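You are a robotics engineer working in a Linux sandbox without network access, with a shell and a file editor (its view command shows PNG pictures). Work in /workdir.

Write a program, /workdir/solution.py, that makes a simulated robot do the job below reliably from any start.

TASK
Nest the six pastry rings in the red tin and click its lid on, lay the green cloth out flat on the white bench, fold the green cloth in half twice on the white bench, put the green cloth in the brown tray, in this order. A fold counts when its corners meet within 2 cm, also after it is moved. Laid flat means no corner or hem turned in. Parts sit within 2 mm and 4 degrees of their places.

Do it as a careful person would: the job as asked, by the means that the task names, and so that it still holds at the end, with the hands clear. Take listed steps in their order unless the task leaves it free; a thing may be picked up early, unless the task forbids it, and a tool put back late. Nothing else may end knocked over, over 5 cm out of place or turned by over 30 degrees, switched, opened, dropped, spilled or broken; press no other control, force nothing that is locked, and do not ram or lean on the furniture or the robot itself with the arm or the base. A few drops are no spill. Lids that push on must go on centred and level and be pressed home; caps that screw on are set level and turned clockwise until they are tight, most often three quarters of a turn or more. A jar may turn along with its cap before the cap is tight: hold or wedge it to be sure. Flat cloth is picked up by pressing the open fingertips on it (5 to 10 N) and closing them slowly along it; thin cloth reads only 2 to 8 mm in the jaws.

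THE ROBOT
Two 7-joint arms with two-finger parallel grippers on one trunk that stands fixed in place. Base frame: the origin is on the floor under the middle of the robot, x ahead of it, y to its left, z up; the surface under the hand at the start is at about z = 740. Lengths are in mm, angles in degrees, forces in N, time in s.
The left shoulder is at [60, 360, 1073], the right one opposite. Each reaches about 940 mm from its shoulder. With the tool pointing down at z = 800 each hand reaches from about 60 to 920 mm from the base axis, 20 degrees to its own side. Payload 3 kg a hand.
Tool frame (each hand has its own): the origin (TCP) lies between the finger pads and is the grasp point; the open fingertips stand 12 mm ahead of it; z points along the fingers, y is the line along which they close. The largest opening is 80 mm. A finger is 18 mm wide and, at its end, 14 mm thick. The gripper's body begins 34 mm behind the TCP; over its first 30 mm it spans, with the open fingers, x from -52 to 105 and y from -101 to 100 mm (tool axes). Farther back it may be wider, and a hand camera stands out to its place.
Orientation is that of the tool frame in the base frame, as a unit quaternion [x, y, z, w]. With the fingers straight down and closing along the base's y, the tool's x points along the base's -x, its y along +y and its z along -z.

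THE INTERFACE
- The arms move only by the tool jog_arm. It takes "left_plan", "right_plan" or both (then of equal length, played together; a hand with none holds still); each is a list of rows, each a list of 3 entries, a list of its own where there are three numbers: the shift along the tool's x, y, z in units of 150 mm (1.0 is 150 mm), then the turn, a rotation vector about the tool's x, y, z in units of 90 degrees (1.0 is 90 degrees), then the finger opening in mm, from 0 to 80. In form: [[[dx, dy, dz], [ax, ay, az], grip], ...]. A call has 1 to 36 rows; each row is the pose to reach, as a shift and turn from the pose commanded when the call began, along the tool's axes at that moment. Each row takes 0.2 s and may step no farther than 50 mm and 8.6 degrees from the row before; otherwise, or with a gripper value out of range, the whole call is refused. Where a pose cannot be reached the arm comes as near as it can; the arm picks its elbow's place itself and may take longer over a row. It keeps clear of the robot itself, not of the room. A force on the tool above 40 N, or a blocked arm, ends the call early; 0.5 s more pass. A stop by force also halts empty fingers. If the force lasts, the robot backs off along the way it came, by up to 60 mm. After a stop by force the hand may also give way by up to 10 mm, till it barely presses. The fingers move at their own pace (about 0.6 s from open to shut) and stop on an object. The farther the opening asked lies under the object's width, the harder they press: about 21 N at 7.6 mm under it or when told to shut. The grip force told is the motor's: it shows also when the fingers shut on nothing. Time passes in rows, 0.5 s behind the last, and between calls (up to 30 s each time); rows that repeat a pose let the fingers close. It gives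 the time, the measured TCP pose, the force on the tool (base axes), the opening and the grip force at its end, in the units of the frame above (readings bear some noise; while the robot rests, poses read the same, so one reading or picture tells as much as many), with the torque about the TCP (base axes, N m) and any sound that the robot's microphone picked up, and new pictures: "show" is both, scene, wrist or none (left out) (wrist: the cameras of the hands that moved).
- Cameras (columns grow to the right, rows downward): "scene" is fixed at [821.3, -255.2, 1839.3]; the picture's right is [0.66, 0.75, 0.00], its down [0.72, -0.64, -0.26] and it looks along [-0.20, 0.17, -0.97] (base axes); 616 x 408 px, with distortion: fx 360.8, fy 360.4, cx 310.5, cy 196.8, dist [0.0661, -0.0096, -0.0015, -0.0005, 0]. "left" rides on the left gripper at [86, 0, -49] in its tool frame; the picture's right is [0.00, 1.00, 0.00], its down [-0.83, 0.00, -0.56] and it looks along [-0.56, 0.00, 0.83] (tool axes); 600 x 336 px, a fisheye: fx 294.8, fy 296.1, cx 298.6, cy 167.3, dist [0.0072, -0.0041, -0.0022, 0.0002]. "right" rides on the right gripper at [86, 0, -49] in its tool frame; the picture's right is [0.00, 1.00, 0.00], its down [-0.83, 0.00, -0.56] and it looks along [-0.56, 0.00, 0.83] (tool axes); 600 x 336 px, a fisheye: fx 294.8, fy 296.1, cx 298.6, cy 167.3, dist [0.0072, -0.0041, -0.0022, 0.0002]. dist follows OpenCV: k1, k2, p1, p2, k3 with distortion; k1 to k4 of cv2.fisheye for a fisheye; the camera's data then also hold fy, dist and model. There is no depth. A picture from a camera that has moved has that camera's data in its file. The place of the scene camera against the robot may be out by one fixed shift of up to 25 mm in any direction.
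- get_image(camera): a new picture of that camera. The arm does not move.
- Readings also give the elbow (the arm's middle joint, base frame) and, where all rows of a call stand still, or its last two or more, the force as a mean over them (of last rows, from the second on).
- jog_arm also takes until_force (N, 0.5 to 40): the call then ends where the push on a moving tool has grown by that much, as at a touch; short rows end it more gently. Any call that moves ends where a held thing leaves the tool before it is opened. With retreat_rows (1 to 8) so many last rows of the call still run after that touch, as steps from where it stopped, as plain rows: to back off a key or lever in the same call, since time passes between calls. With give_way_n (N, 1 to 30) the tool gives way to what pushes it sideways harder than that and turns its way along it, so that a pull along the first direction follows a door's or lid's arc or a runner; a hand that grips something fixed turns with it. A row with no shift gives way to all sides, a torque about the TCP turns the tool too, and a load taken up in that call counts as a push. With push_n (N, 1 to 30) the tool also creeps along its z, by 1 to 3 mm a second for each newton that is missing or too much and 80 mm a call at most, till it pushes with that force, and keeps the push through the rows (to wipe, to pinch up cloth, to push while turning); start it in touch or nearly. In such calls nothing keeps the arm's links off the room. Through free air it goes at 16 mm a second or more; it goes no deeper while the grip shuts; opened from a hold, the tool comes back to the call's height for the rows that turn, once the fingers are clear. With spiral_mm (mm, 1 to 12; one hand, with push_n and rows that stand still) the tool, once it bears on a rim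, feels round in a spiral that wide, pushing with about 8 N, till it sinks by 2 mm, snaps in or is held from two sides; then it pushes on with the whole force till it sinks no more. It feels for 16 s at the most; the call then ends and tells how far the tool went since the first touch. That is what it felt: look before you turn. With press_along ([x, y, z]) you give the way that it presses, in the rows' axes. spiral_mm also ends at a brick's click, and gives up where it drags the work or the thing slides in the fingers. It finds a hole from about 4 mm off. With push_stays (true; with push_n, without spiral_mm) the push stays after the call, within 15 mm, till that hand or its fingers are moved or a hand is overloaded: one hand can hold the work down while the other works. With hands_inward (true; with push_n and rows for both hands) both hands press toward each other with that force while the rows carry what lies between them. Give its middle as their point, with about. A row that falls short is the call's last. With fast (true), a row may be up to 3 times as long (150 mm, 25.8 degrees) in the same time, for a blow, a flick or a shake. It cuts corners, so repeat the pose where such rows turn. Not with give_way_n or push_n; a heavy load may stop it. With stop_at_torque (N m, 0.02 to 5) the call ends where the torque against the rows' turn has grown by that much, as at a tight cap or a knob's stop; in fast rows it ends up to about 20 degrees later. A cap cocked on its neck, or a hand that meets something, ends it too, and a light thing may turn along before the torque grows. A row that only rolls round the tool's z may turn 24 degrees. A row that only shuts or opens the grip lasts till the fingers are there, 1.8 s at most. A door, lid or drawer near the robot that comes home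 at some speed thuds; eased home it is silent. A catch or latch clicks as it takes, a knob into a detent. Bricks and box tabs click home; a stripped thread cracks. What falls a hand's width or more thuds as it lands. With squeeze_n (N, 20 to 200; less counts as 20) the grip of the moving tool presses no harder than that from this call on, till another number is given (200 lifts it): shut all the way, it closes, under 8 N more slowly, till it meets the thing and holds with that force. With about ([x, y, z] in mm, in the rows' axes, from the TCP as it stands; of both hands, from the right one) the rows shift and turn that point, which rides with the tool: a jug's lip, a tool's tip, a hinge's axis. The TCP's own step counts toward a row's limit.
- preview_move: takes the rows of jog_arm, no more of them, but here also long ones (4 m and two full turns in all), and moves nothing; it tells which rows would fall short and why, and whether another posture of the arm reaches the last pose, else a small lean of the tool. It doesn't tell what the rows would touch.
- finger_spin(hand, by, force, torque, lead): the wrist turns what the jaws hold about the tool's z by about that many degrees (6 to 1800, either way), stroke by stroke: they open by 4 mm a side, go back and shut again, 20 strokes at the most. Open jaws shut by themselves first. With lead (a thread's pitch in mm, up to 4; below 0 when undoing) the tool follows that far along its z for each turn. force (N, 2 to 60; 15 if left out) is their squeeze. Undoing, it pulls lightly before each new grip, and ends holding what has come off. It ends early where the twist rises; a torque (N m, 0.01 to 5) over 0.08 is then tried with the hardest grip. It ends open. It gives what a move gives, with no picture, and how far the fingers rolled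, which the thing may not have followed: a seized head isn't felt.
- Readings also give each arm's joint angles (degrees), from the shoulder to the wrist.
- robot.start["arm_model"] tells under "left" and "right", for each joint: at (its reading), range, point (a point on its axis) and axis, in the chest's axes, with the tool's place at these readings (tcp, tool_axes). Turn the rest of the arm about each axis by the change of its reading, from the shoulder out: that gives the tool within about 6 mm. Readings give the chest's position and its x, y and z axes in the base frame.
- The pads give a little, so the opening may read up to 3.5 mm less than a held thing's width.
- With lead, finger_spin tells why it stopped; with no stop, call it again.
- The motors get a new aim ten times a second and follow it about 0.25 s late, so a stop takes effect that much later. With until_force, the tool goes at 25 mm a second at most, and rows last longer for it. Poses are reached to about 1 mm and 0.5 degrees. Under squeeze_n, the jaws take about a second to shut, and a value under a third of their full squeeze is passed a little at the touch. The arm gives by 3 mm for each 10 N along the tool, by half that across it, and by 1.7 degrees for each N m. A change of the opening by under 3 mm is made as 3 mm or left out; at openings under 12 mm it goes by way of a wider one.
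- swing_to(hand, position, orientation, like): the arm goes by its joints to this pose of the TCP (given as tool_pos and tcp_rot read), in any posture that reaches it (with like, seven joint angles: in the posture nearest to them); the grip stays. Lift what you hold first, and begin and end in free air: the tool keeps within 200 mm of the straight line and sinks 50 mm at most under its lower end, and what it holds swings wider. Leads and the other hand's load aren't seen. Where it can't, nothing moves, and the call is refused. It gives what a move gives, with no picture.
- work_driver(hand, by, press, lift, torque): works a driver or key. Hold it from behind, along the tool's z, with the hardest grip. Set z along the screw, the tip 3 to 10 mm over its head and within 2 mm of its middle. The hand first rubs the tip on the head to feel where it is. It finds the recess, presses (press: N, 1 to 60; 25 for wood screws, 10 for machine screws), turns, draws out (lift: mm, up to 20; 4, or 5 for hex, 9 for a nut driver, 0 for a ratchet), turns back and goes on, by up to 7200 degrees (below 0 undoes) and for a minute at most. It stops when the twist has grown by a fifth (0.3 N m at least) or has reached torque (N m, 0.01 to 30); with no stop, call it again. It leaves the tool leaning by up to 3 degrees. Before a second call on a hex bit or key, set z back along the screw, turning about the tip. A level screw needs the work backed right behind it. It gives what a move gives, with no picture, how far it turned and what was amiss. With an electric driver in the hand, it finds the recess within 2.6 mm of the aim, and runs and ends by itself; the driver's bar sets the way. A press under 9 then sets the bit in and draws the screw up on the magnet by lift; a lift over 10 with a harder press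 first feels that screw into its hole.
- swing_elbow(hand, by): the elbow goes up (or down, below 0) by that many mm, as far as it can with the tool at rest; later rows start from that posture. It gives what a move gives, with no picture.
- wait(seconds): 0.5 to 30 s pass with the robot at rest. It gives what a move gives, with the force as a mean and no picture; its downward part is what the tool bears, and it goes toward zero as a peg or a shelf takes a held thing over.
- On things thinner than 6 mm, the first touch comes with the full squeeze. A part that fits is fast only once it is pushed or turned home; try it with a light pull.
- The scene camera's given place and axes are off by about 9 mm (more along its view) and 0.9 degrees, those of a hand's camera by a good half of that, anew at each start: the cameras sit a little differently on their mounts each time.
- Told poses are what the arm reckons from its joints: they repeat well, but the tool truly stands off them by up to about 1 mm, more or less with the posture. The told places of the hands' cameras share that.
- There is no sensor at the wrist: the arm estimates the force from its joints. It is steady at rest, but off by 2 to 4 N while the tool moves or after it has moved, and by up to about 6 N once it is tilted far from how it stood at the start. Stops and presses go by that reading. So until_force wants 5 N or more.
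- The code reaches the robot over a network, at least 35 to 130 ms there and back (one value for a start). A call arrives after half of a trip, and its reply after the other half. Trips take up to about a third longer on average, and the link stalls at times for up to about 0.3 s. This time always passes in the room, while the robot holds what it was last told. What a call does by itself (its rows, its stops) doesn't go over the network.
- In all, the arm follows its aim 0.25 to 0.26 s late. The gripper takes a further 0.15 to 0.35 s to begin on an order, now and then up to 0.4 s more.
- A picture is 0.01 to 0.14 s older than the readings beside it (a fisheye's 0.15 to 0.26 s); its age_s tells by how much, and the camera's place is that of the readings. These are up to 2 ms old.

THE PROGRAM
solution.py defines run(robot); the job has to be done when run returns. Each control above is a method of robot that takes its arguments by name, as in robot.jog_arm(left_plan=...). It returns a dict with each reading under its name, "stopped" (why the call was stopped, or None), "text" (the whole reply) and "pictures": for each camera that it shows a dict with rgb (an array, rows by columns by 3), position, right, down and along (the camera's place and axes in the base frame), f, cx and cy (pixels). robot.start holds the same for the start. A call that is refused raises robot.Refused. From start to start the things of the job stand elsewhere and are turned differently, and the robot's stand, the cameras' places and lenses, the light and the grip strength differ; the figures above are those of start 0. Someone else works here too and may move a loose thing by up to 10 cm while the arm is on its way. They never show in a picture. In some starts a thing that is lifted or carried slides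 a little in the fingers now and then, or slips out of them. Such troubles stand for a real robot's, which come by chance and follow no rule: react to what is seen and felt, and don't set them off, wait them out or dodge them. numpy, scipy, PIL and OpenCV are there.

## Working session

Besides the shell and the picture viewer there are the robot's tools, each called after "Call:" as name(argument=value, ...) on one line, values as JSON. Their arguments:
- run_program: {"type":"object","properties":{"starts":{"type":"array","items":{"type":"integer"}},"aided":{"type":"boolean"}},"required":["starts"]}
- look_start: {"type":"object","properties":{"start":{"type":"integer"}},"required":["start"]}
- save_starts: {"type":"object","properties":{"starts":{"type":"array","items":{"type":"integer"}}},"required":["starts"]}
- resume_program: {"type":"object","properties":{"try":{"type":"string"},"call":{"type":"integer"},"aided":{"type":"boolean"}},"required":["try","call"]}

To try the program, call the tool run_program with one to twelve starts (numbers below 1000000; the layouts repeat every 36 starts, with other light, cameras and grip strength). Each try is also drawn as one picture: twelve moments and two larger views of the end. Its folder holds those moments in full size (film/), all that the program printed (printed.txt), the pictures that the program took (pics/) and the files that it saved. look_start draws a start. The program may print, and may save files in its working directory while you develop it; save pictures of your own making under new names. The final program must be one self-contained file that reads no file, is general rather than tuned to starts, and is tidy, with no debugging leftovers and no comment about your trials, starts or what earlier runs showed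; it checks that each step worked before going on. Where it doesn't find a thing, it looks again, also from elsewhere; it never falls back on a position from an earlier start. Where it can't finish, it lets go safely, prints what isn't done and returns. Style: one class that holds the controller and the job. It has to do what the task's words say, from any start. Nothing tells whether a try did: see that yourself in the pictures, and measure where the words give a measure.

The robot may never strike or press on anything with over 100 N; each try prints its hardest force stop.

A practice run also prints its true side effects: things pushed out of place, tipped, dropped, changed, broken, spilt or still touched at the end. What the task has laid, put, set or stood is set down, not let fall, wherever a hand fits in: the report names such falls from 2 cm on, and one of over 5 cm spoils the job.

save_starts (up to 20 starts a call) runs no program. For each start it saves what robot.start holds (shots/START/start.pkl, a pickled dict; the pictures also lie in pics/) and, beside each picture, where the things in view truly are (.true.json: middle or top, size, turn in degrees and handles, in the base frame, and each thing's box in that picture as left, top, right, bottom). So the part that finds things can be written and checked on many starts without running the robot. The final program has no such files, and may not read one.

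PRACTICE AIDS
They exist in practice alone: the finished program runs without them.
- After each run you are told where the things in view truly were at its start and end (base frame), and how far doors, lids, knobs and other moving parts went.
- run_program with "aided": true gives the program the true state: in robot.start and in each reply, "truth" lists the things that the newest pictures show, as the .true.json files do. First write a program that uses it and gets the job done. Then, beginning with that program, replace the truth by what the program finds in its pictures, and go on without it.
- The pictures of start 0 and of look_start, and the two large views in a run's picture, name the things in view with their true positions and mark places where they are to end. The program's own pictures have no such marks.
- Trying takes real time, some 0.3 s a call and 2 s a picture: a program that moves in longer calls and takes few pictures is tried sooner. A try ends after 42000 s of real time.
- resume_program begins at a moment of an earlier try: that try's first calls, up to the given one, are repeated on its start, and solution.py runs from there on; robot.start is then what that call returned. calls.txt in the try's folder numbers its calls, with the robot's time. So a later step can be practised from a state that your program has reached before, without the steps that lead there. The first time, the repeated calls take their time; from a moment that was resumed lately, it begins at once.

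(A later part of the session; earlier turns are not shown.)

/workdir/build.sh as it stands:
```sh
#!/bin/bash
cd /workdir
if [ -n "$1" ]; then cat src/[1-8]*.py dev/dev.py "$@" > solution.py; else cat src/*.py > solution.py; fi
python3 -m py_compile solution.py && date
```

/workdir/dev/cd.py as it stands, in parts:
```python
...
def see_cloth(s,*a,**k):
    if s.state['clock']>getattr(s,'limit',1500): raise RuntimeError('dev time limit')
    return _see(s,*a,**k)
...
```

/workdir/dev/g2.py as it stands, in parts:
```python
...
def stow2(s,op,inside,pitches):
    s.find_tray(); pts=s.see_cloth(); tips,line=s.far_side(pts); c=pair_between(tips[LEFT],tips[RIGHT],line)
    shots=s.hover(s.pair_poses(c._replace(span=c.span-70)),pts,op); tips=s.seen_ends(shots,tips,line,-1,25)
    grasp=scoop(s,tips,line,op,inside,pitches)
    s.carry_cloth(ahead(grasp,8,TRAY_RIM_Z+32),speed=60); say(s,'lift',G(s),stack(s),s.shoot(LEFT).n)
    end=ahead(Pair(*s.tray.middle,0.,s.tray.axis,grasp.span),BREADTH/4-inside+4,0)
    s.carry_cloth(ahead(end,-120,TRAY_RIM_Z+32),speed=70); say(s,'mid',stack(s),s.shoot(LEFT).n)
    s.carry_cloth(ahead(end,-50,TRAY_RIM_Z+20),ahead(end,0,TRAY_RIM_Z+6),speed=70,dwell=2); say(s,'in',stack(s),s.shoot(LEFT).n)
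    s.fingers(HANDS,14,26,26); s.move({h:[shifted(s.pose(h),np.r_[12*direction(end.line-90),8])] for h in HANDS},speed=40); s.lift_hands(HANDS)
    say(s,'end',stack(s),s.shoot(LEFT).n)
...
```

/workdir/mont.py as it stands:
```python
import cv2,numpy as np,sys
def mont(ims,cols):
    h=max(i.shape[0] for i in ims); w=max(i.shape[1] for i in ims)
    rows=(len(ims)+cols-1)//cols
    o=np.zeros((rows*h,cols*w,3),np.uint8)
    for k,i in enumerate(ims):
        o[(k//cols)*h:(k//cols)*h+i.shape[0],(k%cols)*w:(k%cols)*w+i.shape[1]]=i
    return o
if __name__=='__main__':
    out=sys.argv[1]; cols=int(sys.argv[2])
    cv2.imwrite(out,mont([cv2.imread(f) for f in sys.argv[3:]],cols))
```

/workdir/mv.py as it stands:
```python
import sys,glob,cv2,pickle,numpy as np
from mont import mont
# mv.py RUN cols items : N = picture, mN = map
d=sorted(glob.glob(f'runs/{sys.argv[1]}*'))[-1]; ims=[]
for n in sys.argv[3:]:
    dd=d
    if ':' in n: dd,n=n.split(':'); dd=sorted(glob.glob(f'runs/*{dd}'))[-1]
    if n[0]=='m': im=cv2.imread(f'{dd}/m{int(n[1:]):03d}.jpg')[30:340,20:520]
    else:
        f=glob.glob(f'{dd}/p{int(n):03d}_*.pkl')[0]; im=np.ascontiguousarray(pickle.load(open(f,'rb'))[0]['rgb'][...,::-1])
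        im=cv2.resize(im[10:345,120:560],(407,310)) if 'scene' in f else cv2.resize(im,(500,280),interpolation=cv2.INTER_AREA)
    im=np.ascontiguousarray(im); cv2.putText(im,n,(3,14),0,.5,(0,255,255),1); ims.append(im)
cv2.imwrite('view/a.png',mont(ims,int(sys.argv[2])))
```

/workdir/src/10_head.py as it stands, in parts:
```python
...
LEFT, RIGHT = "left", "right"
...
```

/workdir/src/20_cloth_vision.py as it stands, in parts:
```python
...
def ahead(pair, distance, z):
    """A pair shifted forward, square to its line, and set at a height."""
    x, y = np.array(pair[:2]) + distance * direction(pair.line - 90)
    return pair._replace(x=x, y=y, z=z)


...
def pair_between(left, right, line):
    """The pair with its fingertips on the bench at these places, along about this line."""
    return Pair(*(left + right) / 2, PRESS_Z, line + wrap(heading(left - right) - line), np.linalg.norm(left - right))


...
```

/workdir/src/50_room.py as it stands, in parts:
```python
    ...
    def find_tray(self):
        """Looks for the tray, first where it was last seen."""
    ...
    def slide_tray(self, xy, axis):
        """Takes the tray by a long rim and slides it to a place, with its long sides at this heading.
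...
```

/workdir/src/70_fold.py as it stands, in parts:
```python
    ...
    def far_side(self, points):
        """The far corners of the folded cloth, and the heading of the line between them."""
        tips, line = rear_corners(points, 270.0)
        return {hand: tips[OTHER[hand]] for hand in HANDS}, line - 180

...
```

```bash
cd /workdir && cat src/50_room.py src/20_cloth_vision.py; cat dev/cd.py dev/y0.py dev/z0.py | head -150
```

```text
    # ------------------------------------------------------------ making room

    def slide_tin(self, xy):
        """Takes the closed tin by its knob and shifts it, barely off the bench, without turning it."""
        for _ in range(6):
            hand, foot = self.tin_hand(), self.seat("lid")
            if np.linalg.norm(foot[:2] - xy) < 12:
                return
            self.park(OTHER[hand])
            grasps = [pose_at(foot, foot[2] + hold_height("lid"), self.bearing(hand, foot) + SIDE[hand] * twist, tilt)
                      for tilt in TILTS for twist in sorted(range(-180, 91, 15), key=abs)]
            grasp = max(grasps, key=lambda pose: min(8, self.slack(hand, self.close_view(hand, pose)), self.path_slack(
                hand, [shifted(pose, 50 * UP), pose, np.r_[xy, pose[2:]], np.r_[xy, pose[2] + 50, pose[3:]]])))
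            self.grip[hand] = KNOB + 16
            fits = detect_round(self.look_from(hand, self.close_view(hand, grasp)), "lid", foot[2])
            if not fits:
                self.places["lid"] = self.places["tin"]
                self.find_again("lid")
            self.places["tin"] = np.r_[(fits[0].foot if fits else self.places["lid"])[:2], BENCH_Z]
            if fits and np.linalg.norm(fits[0].foot - foot) < 12:
                grasp[:2] = fits[0].foot[:2]
                self.shift_tin(hand, grasp, xy)
        raise Failed("the tin could not be shifted")

    def shift_tin(self, hand, grasp, xy):
        self.go(hand, shifted(grasp, 45 * UP), shifted(grasp, 20 * UP), speed=150)
        try:
            self.grasp(hand, "lid", grasp, self.seat("lid"))
        except Failed:
            return self.release(hand)
        start = shifted(self.pose(hand), 2 * UP)
        goal = np.r_[xy, start[2:]]
        ease = np.r_[unit(goal - start)[:2], 0.0] * min(6, np.linalg.norm(goal - start) / 8)
        if self.go(hand, start, shifted(start, ease), shifted(start, 3 * ease), shifted(goal, -3 * ease),
                   shifted(goal, -ease), goal, speed=100):
            self.go(hand, shifted(goal, -5 * UP), until_force=6)
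        self.places["tin"] = np.r_[self.pose(hand)[:2], BENCH_Z]
        return self.release(hand)

    def find_tray(self):
        """Looks for the tray, first where it was last seen."""
        spots = [(x, y) for y in (-420, -200) for x in (560, 420, 700)]
        self.grip[RIGHT] = 80.0
        for xy in ([] if self.tray is None else [self.tray.middle]) + spots:
            for _ in range(2):
                tray = detect_tray(self.look_from(RIGHT, self.view_pose(RIGHT, np.array(xy, float), 440)))
                if tray is None:
                    break
                if np.linalg.norm(tray.middle - xy) < 70:
                    self.tray = tray
                    return
                xy = tray.middle
        raise Failed("the tray is not found")

    def slide_tray(self, xy, axis):
        """Takes the tray by a long rim and slides it to a place, with its long sides at this heading.

        It turns at the right end of the bench and goes to and from the middle on the far side.
        """
        self.park(LEFT)
        for _ in range(5):
            self.find_tray()
            start, goal = np.r_[self.tray.middle, self.tray.axis], np.r_[xy, axis]
            if np.linalg.norm(goal[:2] - start[:2]) < 10 and abs(goal[2] - start[2]) < 4:
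                return
            right, left = sorted((start, goal), key=lambda place: place[1])
            bend = np.r_[left[0], right[1], left[2]] if left[1] - right[1] > 100 else (start + goal) / 2
            places = [start + share * (bend - start) for share in (0, 0.04, 0.15, 0.36, 0.57, 0.78, 0.95)]
            places += [bend + share * (goal - bend) for share in (0.05, 0.22, 0.43, 0.64, 0.85, 0.96, 1)]
            path = [pose_at(place[:2] + (TRAY[1] / 2 - 1) * across(direction(place[2])), TRAY_RIM_Z + 2, place[2])
                    for place in places]
            self.grip[RIGHT] = 24.0
            self.travel(RIGHT, shifted(path[0], 24 * UP), z=830, dwell=2)
            if self.go(RIGHT, path[0], until_force=6):
                self.fingers([RIGHT], 0, 0)
                if self.gap(RIGHT) > LEAST_GAP and self.go(RIGHT, *path[1:], speed=100):
                    self.tray.middle = xy
                self.fingers([RIGHT], 16, 16)
            self.go(RIGHT, shifted(self.pose(RIGHT), 50 * UP), speed=150)
        raise Failed("the tray could not be slid")

    def make_room(self):
        """Chooses where on the bench to work on the cloth, and takes the tin out of the way."""
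        self.park(LEFT)
        self.find_tray()
        self.tray_home, self.tin_home = (self.tray.middle, self.tray.axis), self.places["tin"][:2]
        self.work = np.array([max(self.near_edge + 190, 600), max(self.tray.corners[:, 1].max() + 305, 0)])
        self.cloth = self.work
        aside = np.array([730, self.left_edge - 80])
        if self.places["tin"][1] < aside[1] - 30 or self.places["tin"][0] < aside[0] - 100:
            self.slide_tin(aside)


# ---------------------------------------------------------------- the cloth in pictures

def colour_map(shots, colour, z=BENCH_Z + 2):
    """The map cells that have a colour, and those that are seen at all."""
    seen = sum(map_of(shot, shot.visible, z) for shot in shots)
    coloured = sum(map_of(shot, colour_mask(shot, colour) * shot.visible, z) for shot in shots)
    mask = (coloured > np.maximum(0.5 * seen, 0.3)).astype(np.uint8)
    mask = cv2.morphologyEx(cv2.morphologyEx(mask, cv2.MORPH_OPEN, disc(3)), cv2.MORPH_CLOSE, disc(3))
    return mask, seen > 0.5


def border(mask):
    """The outline, anticlockwise in even steps, of a map's largest patch; None if that is small."""
    contours = cv2.findContours(mask, cv2.RETR_EXTERNAL, cv2.CHAIN_APPROX_NONE)[0]
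    contour = max(contours, key=cv2.contourArea, default=None)
    if contour is None or cv2.contourArea(contour) * CELL ** 2 < 4000:
        return None
    points = to_bench(contour[:, 0])
    points = gaussian_filter1d(points, 1.2, axis=0, mode="wrap")
    if area(points) < 0:
        points = points[::-1]
    closed = np.vstack([points, points[:1]])
    run = np.r_[0, np.cumsum(np.linalg.norm(np.diff(closed, axis=0), axis=1))]
    steps = np.arange(0, run[-1] - 1, CELL)
    points = np.c_[np.interp(steps, run, closed[:, 0]), np.interp(steps, run, closed[:, 1])]
    tangents = unit(np.roll(points, -2, axis=0) - np.roll(points, 2, axis=0))
    return points + 0.45 * CELL * tangents[:, ::-1] * [1, -1]


def cross(a, b):
    return a[..., 0] * b[..., 1] - a[..., 1] * b[..., 0]


def area(points):
    return cross(points, np.roll(points, -1, axis=0)).sum() / 2


def fit_line(points):
    """A point on the line through these points, and its direction from the first to the last."""
    middle = points.mean(axis=0)
    along = np.linalg.svd(points - middle)[2][0]
    return middle, along * np.sign((points[-1] - points[0]) @ along)


def meet(first, second):
    """Where two lines cross."""
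    return first[0] + first[1] * cross(second[0] - first[0], second[1]) / cross(first[1], second[1])


def find_corners(points):
    """The jutting corners of an outline."""
    ahead, behind = (unit(np.roll(points, -step, axis=0) - points) for step in (14, -14))
    angles = np.degrees(np.arctan2(cross(ahead, behind), (ahead * behind).sum(axis=1))) % 360
    corners = []
    for index in np.flatnonzero((angles < 135) & (angles == minimum_filter1d(angles, 29, mode="wrap"))):
        sides = [np.take(points, index + way * np.arange(3, 22), axis=0, mode="wrap") for way in (1, -1)]
        lines = [fit_line(side) for side in sides]
        angle = np.degrees(np.arccos(np.clip(lines[0][1] @ lines[1][1], -1, 1)))
        apex = meet(*lines) if 25 < angle < 150 else points[index]
        blunt = float(np.linalg.norm(apex - points[index]))
        rough = max(np.abs(cross(side - line[0], line[1])).max() for side, line in zip(sides, lines))
        corners.append(SimpleNamespace(
            tip=apex if blunt < 5 else points[index], angle=angle, blunt=blunt,
            inward=unit(ahead[index] + behind[index]), flaw=blunt + rough + abs(angle - 90) / 4))
    return corners


def nearest(points, places):
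    """The points of an outline that are nearest to some places."""
    return points[np.linalg.norm(points - np.asarray(places)[..., None, :], axis=-1).argmin(axis=-1)]


def depth_in(points, xy):
    """How far a place lies inside an outline; below 0, outside."""
    return cv2.pointPolygonTest(points.astype(np.float32), (float(xy[0]), float(xy[1])), True)


def fit_rectangle(points, snap=24.0):
    """The four straight sides that fit an outline; its corners go anticlockwise, a long side first.

    Where the outline has a sharp corner close by, that is taken.
    """
    box = cv2.boxPoints(cv2.minAreaRect(points.astype(np.float32))).astype(float)
    box = box if area(box) > 0 else box[::-1]
    box = np.roll(box, -int(np.linalg.norm(box[1] - box[0]) < np.linalg.norm(box[2] - box[1])), axis=0)
    lines = [fit_line(nearest(points, np.linspace(a, b, 40)[3:-3])) for a, b in zip(box, np.roll(box, -1, axis=0))]
    corners = box
    if all(cross(lines[i - 1][1], lines[i][1]) > 0.8 for i in range(4)):
        corners = np.array([meet(lines[i - 1], lines[i]) for i in range(4)])
    sharp = [corner for corner in find_corners(points) if abs(corner.angle - 90) < 20 and corner.blunt < 7]
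    matches = [[corner.tip for corner in sharp if np.linalg.norm(corner.tip - xy) < snap] for xy in corners]
    corners = np.array([tips[0] if tips else xy for tips, xy in zip(matches, corners)])
    sides = np.roll(corners, -1, axis=0) - corners
    return SimpleNamespace(
        corners=corners, middle=corners.mean(axis=0), axis=wrap(heading(sides[0] - sides[2]), 180),
        lengths=np.linalg.norm(sides[::2], axis=1), breadths=np.linalg.norm(sides[1::2], axis=1),
        rough=max(abs(depth_in(corners, xy)) for xy in points[::3]), sharp=all(matches),
        blunt=np.linalg.norm(nearest(points, corners) - corners, axis=1).max())


def measures(rectangle, length, breadth, under, over):
    """Whether an outline is a clean rectangle whose sides are this long, within a margin."""
    errors = np.r_[rectangle.lengths - length, rectangle.breadths - breadth]
    return -under < errors.min() and errors.max() < over and rectangle.rough < 14 and rectangle.blunt < 20


def lies_flat(points):
    """Whether an outline is that of the whole cloth, with no corner or hem turned in."""
    rectangle = fit_rectangle(points)
    return area(points) > 0.95 * LENGTH * BREADTH and measures(rectangle, LENGTH, BREADTH, 11, 20) and rectangle.sharp


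def lies_folded(points, folds):
    """Whether an outline is that of the cloth folded in half once or twice."""
    length, breadth = (BREADTH + 5, LENGTH / 2 - 12) if folds == 1 else (LENGTH / 2 - 9, BREADTH / 2 - 4)
    return measures(fit_rectangle(points, snap=0), length, breadth, 19, 19)


def ahead(pair, distance, z):
    """A pair shifted forward, square to its line, and set at a height."""
    x, y = np.array(pair[:2]) + distance * direction(pair.line - 90)
    return pair._replace(x=x, y=y, z=z)


def splay(span):
    """The tilt that keeps the wrists apart when the hands are this close."""
    return float(np.clip((span - 260) / 5, -12, 0))


def inward(line, hand, toe=45.0):
    """The way into the cloth from the corner that a hand holds, if the cloth lies ahead of this line."""
    return direction(line - 90 - SIDE[hand] * toe)


def rear_corners(points, line):
    """The corners of a rectangle's rear side, which runs along about this line, and that side's heading."""
    corners = fit_rectangle(points).corners
    tips = {hand: corners[np.argmin(corners @ inward(line, hand))] for hand in HANDS}
    return tips, pair_between(tips[LEFT], tips[RIGHT], line).line


def corner_near(shot, xy, way, reach, z=BENCH_Z + 2):
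    """The corner of the cloth that lies near a place and leads about this way into the cloth."""
    points = border(colour_map([shot], "cloth", z)[0])
    corners = [corner for corner in ([] if points is None else find_corners(points))
               if corner.inward @ way > 0.85 and np.linalg.norm(corner.tip - xy) < reach]
    if not corners:
        raise Failed("a corner of the cloth is not where it should be")
    return min(corners, key=lambda corner: np.linalg.norm(corner.tip - xy))


def pair_between(left, right, line):
    """The pair with its fingertips on the bench at these places, along about this line."""
    return Pair(*(left + right) / 2, PRESS_Z, line + wrap(heading(left - right) - line), np.linalg.norm(left - right))


def corner_at(points, xy, way):
    """The corner of an outline near a place that leads about this way into it, or else its blunt end there."""
    corners = [corner for corner in find_corners(points)
               if corner.angle < 112 and corner.inward @ way > 0.6 and np.linalg.norm(corner.tip - xy) < 45]
    if corners:
        return min(corners, key=lambda corner: np.linalg.norm(corner.tip - xy))
    depth = next((depth for depth in range(-20, 200, 2) if depth_in(points, xy + depth * way) > 0), 200)
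    return SimpleNamespace(tip=xy + (depth - 6) * way, inward=way, flaw=15 + abs(depth) / 2)


def edge_between(points, corners):
    """An edge of the cloth with a corner for each hand; its way is -1 if the cloth lies ahead of its line, else 1."""
    def way(left, right):
        return np.sign(cross(left.tip - right.tip, points.mean(axis=0) - right.tip))

    left, right = sorted(corners, key=lambda corner: -corner.tip[1])
    if abs(heading(left.tip - right.tip) - 90) > 62 and way(left, right) > 0:
        left, right = right, left
    return SimpleNamespace(
        corners={LEFT: left, RIGHT: right}, flaw=left.flaw + right.flaw, middle=(left.tip + right.tip) / 2,
        length=np.linalg.norm(left.tip - right.tip), line=90 + wrap(heading(left.tip - right.tip) - 90),
        way=way(left, right), short=False)


def open_edges(points):
    """The four edges of a cloth that lies nearly open."""
    box = fit_rectangle(points, snap=0).corners
    ways = unit(unit(np.roll(box, 1, axis=0) - box) + unit(np.roll(box, -1, axis=0) - box))
    corners = [corner_at(points, xy, way) for xy, way in zip(box, ways)]
    edges = [edge_between(points, (corners[i - 1], corners[i])) for i in range(4)]
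    edges[0].short = edges[2].short = True
    return edges


def turned_corners(points):
    """Of a cloth that lies open otherwise, the corners that are turned in: where each belongs, and its fold."""
    rectangle = fit_rectangle(points)
    if area(points) < 0.86 * LENGTH * BREADTH or rectangle.lengths.min() < LENGTH - 45:
        return []
    return [SimpleNamespace(tip=tip, way=unit(tip - fold), size=np.linalg.norm(tip - fold))
            for tip, fold in zip(rectangle.corners, nearest(points, rectangle.corners))
            if np.linalg.norm(tip - fold) > 13 and depth_in(points, tip) < 0]


def crossing_edges(points):
    """The long edges of a cloth that lies folded along its diagonal.

    Each runs from one of two peaks, past the notch between them, to the farther end of the fold.
    """
    hull = cv2.convexHull(points.astype(np.float32))[:, 0].astype(float)
    ends = np.array(max(combinations(hull, 2), key=lambda pair: np.linalg.norm(pair[1] - pair[0])))
    along = unit(ends[1] - ends[0])
    runs, heights = (points - ends.mean(axis=0)) @ along, np.abs(cross(along, points - ends[0]))
    depths = np.array([depth_in(hull, xy) for xy in points]) * (heights > 110) * (np.abs(runs) < 110)
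    notch, edges = np.argmax(depths), []
    for end, side in ((ends[0], 1), (ends[1], -1)):
        tall = heights * (side * (runs - runs[notch]) >= 0 if depths[notch] > 8 else 1)
        peak = points[tall > tall.max() - 4].mean(axis=0)
        inner = points[np.linalg.norm(points - end, axis=1) < 60].mean(axis=0)
        edge = edge_between(points, [corner_at(points, peak, unit(unit(ends - peak).sum(axis=0))),
                                     corner_at(points, end, unit(inner - end))])
        edge.notch, edge.onward = points[notch], unit(unit(end - points[notch]) + unit(points[notch] - peak))
        if tall.max() > 150 and edge.length > 380:
            edges.append(edge)
    return edges


def seam_contrast(shot, start, along):
    """How dark a line a picture shows on the cloth, from near a place on in about this direction."""
    steps, offsets = np.arange(0, 90, 2.0), np.arange(-22, 22.1, 1.0)
    contrasts = []
    for angle in np.arange(-12, 12.1, 1.5) + heading(along):
        xy = start + steps[:, None, None] * direction(angle) + offsets[:, None] * across(direction(angle))
        pixels = project(shot, np.dstack([xy, np.full(xy.shape[:2], BENCH_Z + 4)]))
        light = np.log(sample(shot.grey, pixels) + 1)
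        cloth = sample(colour_mask(shot, "cloth") * shot.visible, pixels) > 0.9
        darkness = (light[:, :-8] + light[:, 8:]) / 2 - light[:, 4:-4]
        contrasts.append((darkness * cloth[:, :-8] * cloth[:, 8:]).mean(axis=0).max())
    return max(contrasts)


def has_moved(shot, points):
    """Whether a picture shows cloth well outside an earlier outline."""
    mask = colour_map([shot], "cloth")[0] & colour_map([shot], "cloth", BENCH_Z + 24)[0]
    around = np.zeros_like(mask)
    cv2.circle(around, tuple(int(v) for v in to_cells(shot.pose)), int(260 / CELL), 1, -1)
    cv2.fillPoly(around, [to_cells(points).astype(np.int32)], 0)
    return cv2.morphologyEx(mask & around, cv2.MORPH_OPEN, disc(7)).sum() * CELL ** 2 > 1200


# ---------------------------------------------------------------- the bench and the tray in pictures

def bench_edge(shots, start, outward):
    """Where the bench ends, going from a place on it in a direction."""
    steps = np.arange(0, 560, CELL)
    xy = start + steps[:, None, None] * outward + np.arange(-150, 151, 10)[:, None] * across(outward)
    strength = np.zeros(len(steps) - 6)
    for shot in shots:
        pixels = project(shot, np.dstack([xy, np.full(xy.shape[:2], BENCH_Z)]))
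        grey, chroma, seen = (sample(image, pixels) for image in (shot.grey, shot.chroma, shot.visible))
        change = (np.abs(grey[6:] - grey[:-6]) + np.abs(chroma[6:] - chroma[:-6])) / (grey[:-6] + 10)
        strength = np.maximum(strength, np.median(change * (seen[6:] * seen[:-6] > 0.9), axis=1))
    return start + steps[np.argmax(strength > min(0.7 * strength.max(), 0.3))] * outward


def detect_tray(shot):
    """The rectangle of the tray's rim, or None."""
    mask = colour_map([shot], "brown", TRAY_RIM_Z)[0]
    _, labels, stats, _ = cv2.connectedComponentsWithStats(cv2.morphologyEx(mask, cv2.MORPH_CLOSE, disc(7)))
    for index in 1 + np.argsort(-stats[1:, cv2.CC_STAT_AREA])[:4]:
        points = border((labels == index).astype(np.uint8))
        if points is not None:
            rectangle = fit_rectangle(points, snap=0)
            if np.abs([rectangle.lengths - TRAY[0], rectangle.breadths - TRAY[1]]).max() < 22:
                rectangle.axis = 45 + wrap(rectangle.axis - 45, 180)
                return rectangle
    return None
def own(s):
    c=s.T.get('cloth')
    if not c: return ''
    o=np.array(c['own_corners']); d=np.linalg.norm(o[:,None]-o,axis=2); n=np.sort(d,axis=1)
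    return f"own {[[int(round(v)) for v in p] for p in o]} nn {n[:,1].max():.0f} all {d.max():.0f} open {c['lies_open']} top {c['top_z']:.0f}".replace(', ',',')
def mapimg(s,shot,points=None):
    rgb=pickle.load(open(f'p{shot.n:03d}_{shot.hand}.pkl','rb'))[0]['rgb']
    im=map_of(shot,np.ascontiguousarray(rgb[...,::-1]))
    if points is not None:
        for c in find_corners(points): cv2.circle(im,tuple(int(v) for v in to_cells(c.tip)),4,(0,255,255),1)
    for p in (s.T.get('cloth') or {}).get('own_corners',[]): cv2.drawMarker(im,tuple(int(v) for v in to_cells(p)),(0,0,255),cv2.MARKER_CROSS,5,1)
    cv2.imwrite(f'm{shot.n:03d}.jpg',im[:400,130:650][::-1,::-1])
_shoot=Dev.shoot
def shoot(s,hand):
    s.last=_shoot(s,hand); return s.last
Dev.shoot=shoot
def rs(r): return f"mid {r.middle} ax {r.axis:.0f} L {r.lengths} B {r.breadths} rough {r.rough:.0f} blunt {r.blunt:.0f}"
def see_show(s,a,r):
    r=r[0]
    mapimg(s,s.last,r)
    if r is None: return 'none'
    return f"area {area(r)/1e3:.0f} "+' '.join(f"({c.tip[0]:.0f},{c.tip[1]:.0f} a{c.angle:.0f} b{c.blunt:.0f})" for c in find_corners(r))+'\n      '+rs(fit_rectangle(r))+'\n      '+own(s)
traced('cloth_outline',see_show)
def G(s): return f"gaps {s.gap(LEFT)} {s.gap(RIGHT)}"
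def F(s,h): return np.array(s.state[h+'_contact_force'])
_jog=Dev.jog
def jog(s,plans,**o):
    _jog(s,plans,**o)
    if 'push_n' in o and 'press_along' not in o and list(plans.values())[0][-1][2]==0: s.log('pinch',*[f"{x} {s.pose(x)} Fz {F(s,x)[2]:.0f} gap {s.gap(x)}" for x in plans])
Dev.jog=jog
traced('stretch',lambda s,a,r:f"{r:.0f} {G(s)} F {F(s,LEFT)} {F(s,RIGHT)}")
traced('trail',lambda s,a,r:f"{a[1]:.0f} gap {s.gap(a[0])}")
traced('lay',lambda s,a,r:f"{G(s)} {s.pose(LEFT)} {s.pose(RIGHT)}")
traced('slide_tin',lambda s,a,r:f"{s.places['tin']}")
traced('find_tray',lambda s,a,r:rs(s.tray)+f" true {s.T.get('brown tray',{}).get('centre')}")
traced('make_room',lambda s,a,r:f"work {s.work} near {s.near_edge:.0f} left {s.left_edge:.0f}")
traced('choose_edge',lambda s,a,r:'none' if r[0] is None else f"{r[0].corners[LEFT].tip} {r[0].corners[RIGHT].tip} way {r[0].way} flaw {r[0].flaw:.0f} {'SHORT' if r[0].short else ''} {'OVER' if r[1] else ''}")
traced('open_corner',lambda s,a,r:f'{a[0].tip} {a[0].size:.0f}')
for _n in ('put_down','lay_by_diagonal','lay_by_edge','take_anywhere','fold_first','fold_second','stow','slide_tray','spread'): traced(_n)
_seam=seam_contrast
def seam_contrast(shot,start,along):
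    r=_seam(shot,start,along); log(f'   seam p{shot.n} {start} {heading(along):.0f} {r:.3f}'); return r
MOUNTS={27:([4.58,-3.06,6.69,.52,-.66,.04,.32],[-2.85,-2.75,8.06,-.21,.23,-.01,.33]),11:([.93,1.96,-12.39,-.07,.4,-.62,.09],[4.05,3.38,.16,-.43,.86,.04,.12])}
def resumed(robot,st=None,mount=None):
    s=Dev(robot); s.scene()
    s.mount={h:np.array(m,float) for h,m in zip(HANDS,mount or MOUNTS[st])}
    for h in HANDS: s.grip[h]=80. if s.gap(h)>12 else 0.
    b=s.T['white bench']['top']; s.near_edge=b[0]-340; s.left_edge=b[1]+610
    t=s.T.get('tin') or s.T['lid']; s.places={'tin':np.r_[t['centre'][:2],BENCH_Z]}; s.places['lid']=s.places['tin']; s.nested=[*RINGS,'lid']
    c=np.array(s.T['brown tray']['centre'][:2] if 'brown tray' in s.T else s.T['shift tray']['top'][:2]); s.tray_home=(np.array([b[0]-140,b[1]-400.]),0.)
    s.tray=SimpleNamespace(middle=c,axis=0.,corners=c+np.array([[-160,-125],[160,-125],[160,125],[-160,125.]]))
    s.work=np.array([max(s.near_edge+190,600),max(b[1]+30,0)],float); s.tin_home=np.array([s.near_edge+200,b[1]+250.]); s.cloth=np.array(s.T['cloth']['centre'][:2])
    return s
_carry=Job.move_pair
def move_pair(s,*a,**k):
    r=_carry(s,*a,**k)
    if getattr(s,'verbose',0): s.scene(); s.log('  carry',np.array(a[-1][:5]),G(s),own(s))
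    return r
Job.move_pair=move_pair
def J(s): return ' '.join(str([int(q) for q in s.state[h+'_joint angles']]).replace(' ','') for h in HANDS)
_cn=corner_near
def corner_near(shot,xy,way,reach,z=BENCH_Z+2):
    s=Dev.me
    try: r=_cn(shot,xy,way,reach,z)
    except Failed: mapimg(s,shot); log(f'   corner p{shot.n} {shot.hand} NOT FOUND near {xy}'); raise
    c=r; r=c.tip
    o=np.array((s.T.get('cloth') or {}).get('own_corners',[[0,0,0]])); o=o[np.argsort(np.linalg.norm(o[:,:2]-r,axis=1)+(o[:,2]>765)*99)]
    mapimg(s,shot); log(f'   corner p{shot.n} {shot.hand} {r} moved {r-xy} true-seen {o[0,:2]-r} z{o[0,2]:.0f} a{c.angle:.0f}'); return c
_init=Dev.__init__
def init(s,robot): _init(s,robot); Dev.me=s; s.stroke=8.; s.peel=12.; s.k1=(29.,54.); s.scoop_pitch=11.
Dev.__init__=init
def rel(s,line):
    o=oc(s); f=direction(line-90); l=direction(line); d=np.linalg.norm(o[:,None]-o,axis=2)
    return f"(v,u,z) {[[round((q-o[0])[:2]@f),round((q-o[0])[:2]@l),round(q[2])] for q in o]} nn {np.sort(d,axis=1)[:,1].max():.0f} all {d.max():.0f}".replace(', ',',')
def side_views(s,xy,yaws,hand=LEFT):
    s.grip[hand]=80.
    for yaw in yaws:
        p=pose_at(np.array(xy)-25*direction(yaw),795,yaw); s.look_from(hand,p,z=800)
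def oc(s): s.scene(); return np.array(s.T['cloth']['own_corners'])
def dbg(s):
    if getattr(s,'verbose',0): s.scene(); s.log('  at',s.pose(LEFT),s.pose(RIGHT),G(s),own(s))
    if getattr(s,'verbose',0)>1 and s.pose(LEFT)[2]<800: s.shoot(LEFT); s.shoot(RIGHT)
Job.dbg=dbg
_pinch=Job.pinch
def pinch(s,poses,ways=None):
    _pinch(s,poses,ways); s.dbg()
Job.pinch=pinch
def spread_rows(s,hand,openings,pitches,now_pitch,fw,pin):
    here=s.pose(hand); g0=max(s.gap(hand),4); out=[]
    for g,p in zip(openings,pitches):
        q=shifted(turned(here,across(fw),p-now_pitch),pin*fw*(max(g,4)-g0)/2)
        r=s.rows(hand,[q])[0]; r[2]=float(g); out.append(r)
    return out

_see=Job.see_cloth
def see_cloth(s,*a,**k):
    if s.state['clock']>getattr(s,'limit',1500): raise RuntimeError('dev time limit')
    return _see(s,*a,**k)
Job.see_cloth=see_cloth
MOUNTS[10]=[[-2.2, -0.43, -7.26, 0.24, -0.1, -0.14, 0.26], [3.31, -0.51, 7.36, 0.13, 0.21, -0.07, 0.35]]
def shake(s,hands,offsets):
    s.jog({h:s.rows(h,[shifted(s.pose(h),np.array(o,float)) for o in offsets]) for h in hands},fast=True)

_td=Job.touch_down
def touch_down(s,poses):
    _td(s,poses); s.log('touch',*[f"{h} z {s.pose(h)[2]:.1f} Fz {F(s,h)[2]:.0f}" for h in poses])
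Job.touch_down=touch_down
def at_point(xyz,yaw,tilt,local=(0,0,8.)):
    p=pose_at(xyz,xyz[2],yaw,tilt); p[:3]-=tool_axes(p)@np.array(local); return p
def corners4(s):
    o=oc(s); k=lambda d:int(np.argmax(o[:,:2]@np.array(d)))
    return o,dict(FL=k([1,1]),FR=k([1,-1]),NL=k([-1,1]),NR=k([-1,-1]))
def say(s,*a): s.log(*a); print(*a)
def dv(s,pairs):
    o=oc(s); return ' '.join(str(np.round(o[a]-o[b]).astype(int).tolist()).replace(' ','')+f"z{o[b][2]:.0f}" for a,b in pairs)
def peek(s,hand,tip,yaw,d=95,z=815,tilt=0):
    s.grip[hand]=80.; m=s.bearing(hand,tip)-SIDE[hand]*45; yaw=m+wrap(yaw-m)
    p=pose_at(tip,z,yaw,tilt); p[:2]-=(tool_axes(p)@CAMERA)[:2]+d*direction(yaw)
    return s.look_from(hand,p,z=z+15).n
def plough(s,tips,ways,h,start=80,end=-15,opening=8.,speed=50):
    def P(hand,d,z): 
        m=s.bearing(hand,tips[hand])-SIDE[hand]*45
        return pose_at(tips[hand]+d*ways[hand],z,m+wrap(heading(ways[hand])-m))
    for hand in tips: s.grip[hand]=opening; s.travel(hand,P(hand,start,820),z=830)
    s.move({x:[P(x,start,PRESS_Z+h)] for x in tips},speed=100,dwell=1)
    s.move({x:[P(x,end,PRESS_Z+h)] for x in tips},speed=speed,dwell=1)
    s.lift_hands(list(tips))
def stand_up(s,hand,tip,d,pre,fin,h,depth=34.,opening=46.,carry=0.):
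    m=s.bearing(hand,tip)-SIDE[hand]*45; yaw=m+wrap(heading(d)-m); g=tip+depth*d
    p0=at_point(np.r_[g-(9*d if pre else 0)*.5,BENCH_Z],yaw,pre,(9 if pre else 0,0,12))
    s.grip[hand]=opening; s.travel(hand,raised(p0,830),z=840); s.pinch({hand:p0})
    here=s.pose(hand); A=tool_axes(here); e=here[:3]+A@[9,0,12]; e[2]=BENCH_Z+3
    path=[at_point(e,yaw,0,(9,0,12))]; e=e+np.r_[18*d,0]
    path+=[at_point(e+np.r_[carry*d,h]*k*k,yaw,fin*k,(-9,0,12)) for k in (.33,.66,1)]
    ok=s.go(hand,*path,speed=60,dwell=1); g=s.gap(hand); o=oc(s); held=o[np.argmin(np.linalg.norm(o[:,:2]-tip,axis=1))]
    s.fingers([hand],16,30,30); here=s.pose(hand)
    s.go(hand,shifted(here,-45*tool_axes(here)[:,2]),pose_at(here[:2]+45*d,850,yaw),speed=100)
    o=oc(s); now=o[np.argmin(np.linalg.norm(o[:,:2]-tip,axis=1))]
    f=lambda q:[round((q[:2]-tip)@d),round((q[:2]-tip)@across(d)),round(q[2]-BENCH_Z)]
    say(s,hand,ok,g,'held',f(held),'now',f(now))
def iron_pose(s,hand,xy,way,lift):
    m=s.bearing(hand,xy)-SIDE[hand]*45
    p=max((s.pinch_pose(hand,xy,heading(way)+k) for k in (90,-90)),key=lambda p:(min(s.slack(hand,p),10),-abs(wrap(p[3]-m))))
    return turned(p,across(way),-lift)
def iron(s,hand,xy,way,lift=3.,force=8.,more=0.,to=80.):
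    p=iron_pose(s,hand,xy,way,lift); s.grip[hand]=0.
    s.travel(hand,raised(p,800),z=805); s.touch_down({hand:p})
    s.rub({hand:to},{hand:-way},force)
    here=s.pose(hand)
    if more: s.go(hand,shifted(here,4*UP),shifted(here,np.r_[more*way,4]),speed=50)
```

```bash
cd /workdir && python3 - <<'E'
s=open('dev/g2.py').read()
s=s.replace("s.find_tray(); pts=s.see_cloth(); tips,line=s.far_side(pts); c=pair_between(tips[LEFT],tips[RIGHT],line)",
"pts=s.see_cloth(); tips,line=s.far_side(pts); c=pair_between(tips[LEFT],tips[RIGHT],line)\n    s.slide_tray(np.array(ahead(c,125+54,0)[:2])-[0,15],line); pts=s.see_cloth(); tips,line=s.far_side(pts); c=pair_between(tips[LEFT],tips[RIGHT],line)")
open('dev/g2.py','w').write(s)
E
echo "a b" > dev/queue.txt; ./build.sh dev/cd.py dev/y0.py dev/z0.py dev/g0.py dev/g2.py
```

```text
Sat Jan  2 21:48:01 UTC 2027
```

Call:
resume_program(try="091_start27", call=486, aided=true)

```text
start 27: the program ran to its end; ended at 957 s after 42 calls; force stops 0; side effects: shift tray was pushed out of place; picture: runs/094_start27/film.png
truly, at the start (base frame, mm): red tin middle [520.0, 266.0, 750.0], turned -20.0 degrees; purple pastry ring middle [623.0, 287.0, 755.0], turned 5.0 degrees; green pastry ring middle [376.0, 263.0, 755.0], turned -68.0 degrees; yellow pastry ring middle [446.0, 399.0, 755.0], turned -130.0 degrees; orange pastry ring middle [666.0, 416.0, 755.0], turned 42.0 degrees; pink pastry ring middle [537.0, 479.0, 755.0], turned 57.0 degrees; teal pastry ring middle [602.0, 146.0, 755.0], turned 48.0 degrees; red tin lid middle [747.0, 204.0, 764.0], turned -171.0 degrees; green cloth middle [585.0, -75.0, 760.0], its own corners [[497.0, 20.0, 741.0], [618.0, -23.0, 741.0], [642.0, -65.0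, 760.0], [501.0, -171.0, 742.0]], 22% lying open; white bench top [660.0, -10.0, 740.0], turned -90.0 degrees; shift tray top [520.0, -410.0, 744.0], turned -90.0 degrees; brown tray middle [520.0, -410.0, 755.0], turned -90.0 degrees
truly, at the end (base frame, mm): red tin middle [523.0, 465.0, 750.0], turned -26.0 degrees; red tin lid middle [523.0, 465.0, 774.0], turned -176.0 degrees; green cloth middle [757.0, 40.0, 747.0], its own corners [[704.0, 170.0, 754.0], [666.0, 153.0, 745.0], [667.0, 153.0, 748.0], [666.0, 163.0, 750.0]], 27% lying open; white bench top [660.0, -10.0, 740.0], turned -90.0 degrees; shift tray top [770.0, 40.0, 744.0], turned -5.0 degrees; brown tray middle [770.0, 40.0, 755.0], turned -5.0 degrees
a
scoop gaps 3.1 6.6 None [[26,9,10],[0,0,1],[-1,-3,4],[0,8,5]] at [418. 201.] nn 26 all 30 top 21 10 11
lift gaps 2.4 5.3 [[28,10,9],[0,0,1],[0,-2,4],[0,8,6]] at [424. 197.] nn 28 all 31 top 58 13
mid [[36,16,9],[0,0,1],[-1,-3,4],[-1,8,5]] at [555. 166.] nn 38 all 42 top 64 15
in [[38,18,14],[0,0,5],[1,0,8],[0,10,10]] at [666. 153.] nn 39 all 43 top 39 17
end [[38,17,14],[0,0,5],[1,0,8],[0,10,10]] at [666. 153.] nn 39 all 43 top 23 19
```

Call:
resume_program(try="091_start27", call=486, aided=true)

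```text
start 27: the program ran to its end; ended at 958 s after 42 calls; force stops 0; side effects: shift tray was pushed out of place; picture: runs/095_start27/film.png
truly, at the start (base frame, mm): red tin middle [520.0, 266.0, 750.0], turned -20.0 degrees; purple pastry ring middle [623.0, 287.0, 755.0], turned 5.0 degrees; green pastry ring middle [376.0, 263.0, 755.0], turned -68.0 degrees; yellow pastry ring middle [446.0, 399.0, 755.0], turned -130.0 degrees; orange pastry ring middle [666.0, 416.0, 755.0], turned 42.0 degrees; pink pastry ring middle [537.0, 479.0, 755.0], turned 57.0 degrees; teal pastry ring middle [602.0, 146.0, 755.0], turned 48.0 degrees; red tin lid middle [747.0, 204.0, 764.0], turned -171.0 degrees; green cloth middle [585.0, -75.0, 760.0], its own corners [[497.0, 20.0, 741.0], [618.0, -23.0, 741.0], [642.0, -65.0, 760.0], [501.0, -171.0, 742.0]], 22% lying open; white bench top [660.0, -10.0, 740.0], turned -90.0 degrees; shift tray top [520.0, -410.0, 744.0], turned -90.0 degrees; brown tray middle [520.0, -410.0, 755.0], turned -90.0 degrees
truly, at the end (base frame, mm): red tin middle [523.0, 465.0, 750.0], turned -26.0 degrees; red tin lid middle [523.0, 465.0, 774.0], turned -176.0 degrees; green cloth middle [761.0, 36.0, 747.0], its own corners [[705.0, 161.0, 754.0], [670.0, 151.0, 745.0], [670.0, 150.0, 748.0], [669.0, 159.0, 750.0]], 26% lying open; white bench top [660.0, -10.0, 740.0], turned -90.0 degrees; shift tray top [768.0, 38.0, 744.0], turned -6.0 degrees; brown tray middle [768.0, 38.0, 755.0], turned -6.0 degrees
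b
scoop gaps 2.2 8.8 None [[25,7,10],[0,0,1],[0,-3,4],[0,7,5]] at [417. 201.] nn 25 all 28 top 23 10 11
lift gaps 2.0 8.1 [[27,6,9],[0,0,1],[0,-3,4],[0,7,6]] at [421. 196.] nn 27 all 29 top 61 13
mid [[33,10,8],[0,0,1],[-1,-2,4],[-1,8,5]] at [559. 162.] nn 34 all 36 top 65 15
in [[36,10,14],[0,0,5],[0,-1,8],[0,8,10]] at [669. 151.] nn 36 all 38 top 38 17
end [[35,10,14],[0,0,5],[0,-1,8],[-1,8,10]] at [670. 151.] nn 36 all 37 top 23 19
```

```bash
cd /workdir && tail -22 runs/094_start27/log.txt; python3 mv.py 094 2 6 10 13 19 095_start27:10 095_start27:19
```

```text
[906s p2] cloth_outline area 44 (412,-44 a102 b1) (581,-54 a93 b3) (602,190 a86 b6) (425,209 a88 b4)
      mid [505.1  75.2] ax 86 L [244.5 252.8] B [177.7 169.6] rough 9 blunt 4
      own [[443,205,754],[425,201,741],[425,198,743],[426,208,745]] nn 19 all 23 open 0.25 top 757
[908s p3] find_tray mid [743.1  51.5] ax 90 L [315.8 317.2] B [252.3 251.1] rough 9 blunt 14 true [748.0, 53.0, 755.0]
[924s p4] find_tray mid [764.7  38.6] ax 85 L [316.5 316.1] B [251.8 251.7] rough 8 blunt 12 true [770.0, 40.0, 755.0]
[924s p4] slide_tray 
[926s p5] cloth_outline area 44 (413,-41 a96 b5) (581,-55 a90 b4) (602,188 a87 b6) (425,208 a88 b4)
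      mid [505.1  75.4] ax 86 L [244.  249.5] B [178.8 168.8] rough 9 blunt 4
      own [[443,205,754],[425,201,741],[425,198,743],[426,208,745]] nn 19 all 23 open 0.25 top 757
   corner p6 left [603.3 187. ] moved [ 0.9 -1.5] true-seen [-160.3   18. ] z754 a87
   corner p7 right [575.7 -53.5] moved [-5.2  1.1] true-seen [-132.7  258.5] z754 a85
[934s p8]   ends [603.3 187. ] [575.7 -53.5] gaps 42.0 42.0 [[18,4,14],[0,0,1],[0,-3,3],[1,7,5]] at [425. 201.] nn 19 all 23 top 17
[940s p8] touch left z 758.3 Fz 2 right z 758.1 Fz 0
[944s p8] pinch left [580.  152.5 756.9 -95.5 -11.9  -4.8] Fz 9 gap 3.1 right [561.  -14.1 756.1  82.1 -12.1   5.2] Fz 11 gap 6.6
[944s p11] scoop gaps 3.1 6.6 None [[26,9,10],[0,0,1],[-1,-3,4],[0,8,5]] at [418. 201.] nn 26 all 30 top 21 10 11
[946s p13] lift gaps 2.4 5.3 [[28,10,9],[0,0,1],[0,-2,4],[0,8,6]] at [424. 197.] nn 28 all 31 top 58 13
[949s p15] mid [[36,16,9],[0,0,1],[-1,-3,4],[-1,8,5]] at [555. 166.] nn 38 all 42 top 64 15
[952s p17] in [[38,18,14],[0,0,5],[1,0,8],[0,10,10]] at [666. 153.] nn 39 all 43 top 39 17
[957s p19] end [[38,17,14],[0,0,5],[1,0,8],[0,10,10]] at [666. 153.] nn 39 all 43 top 23 19
[957s p19] END real 142
```

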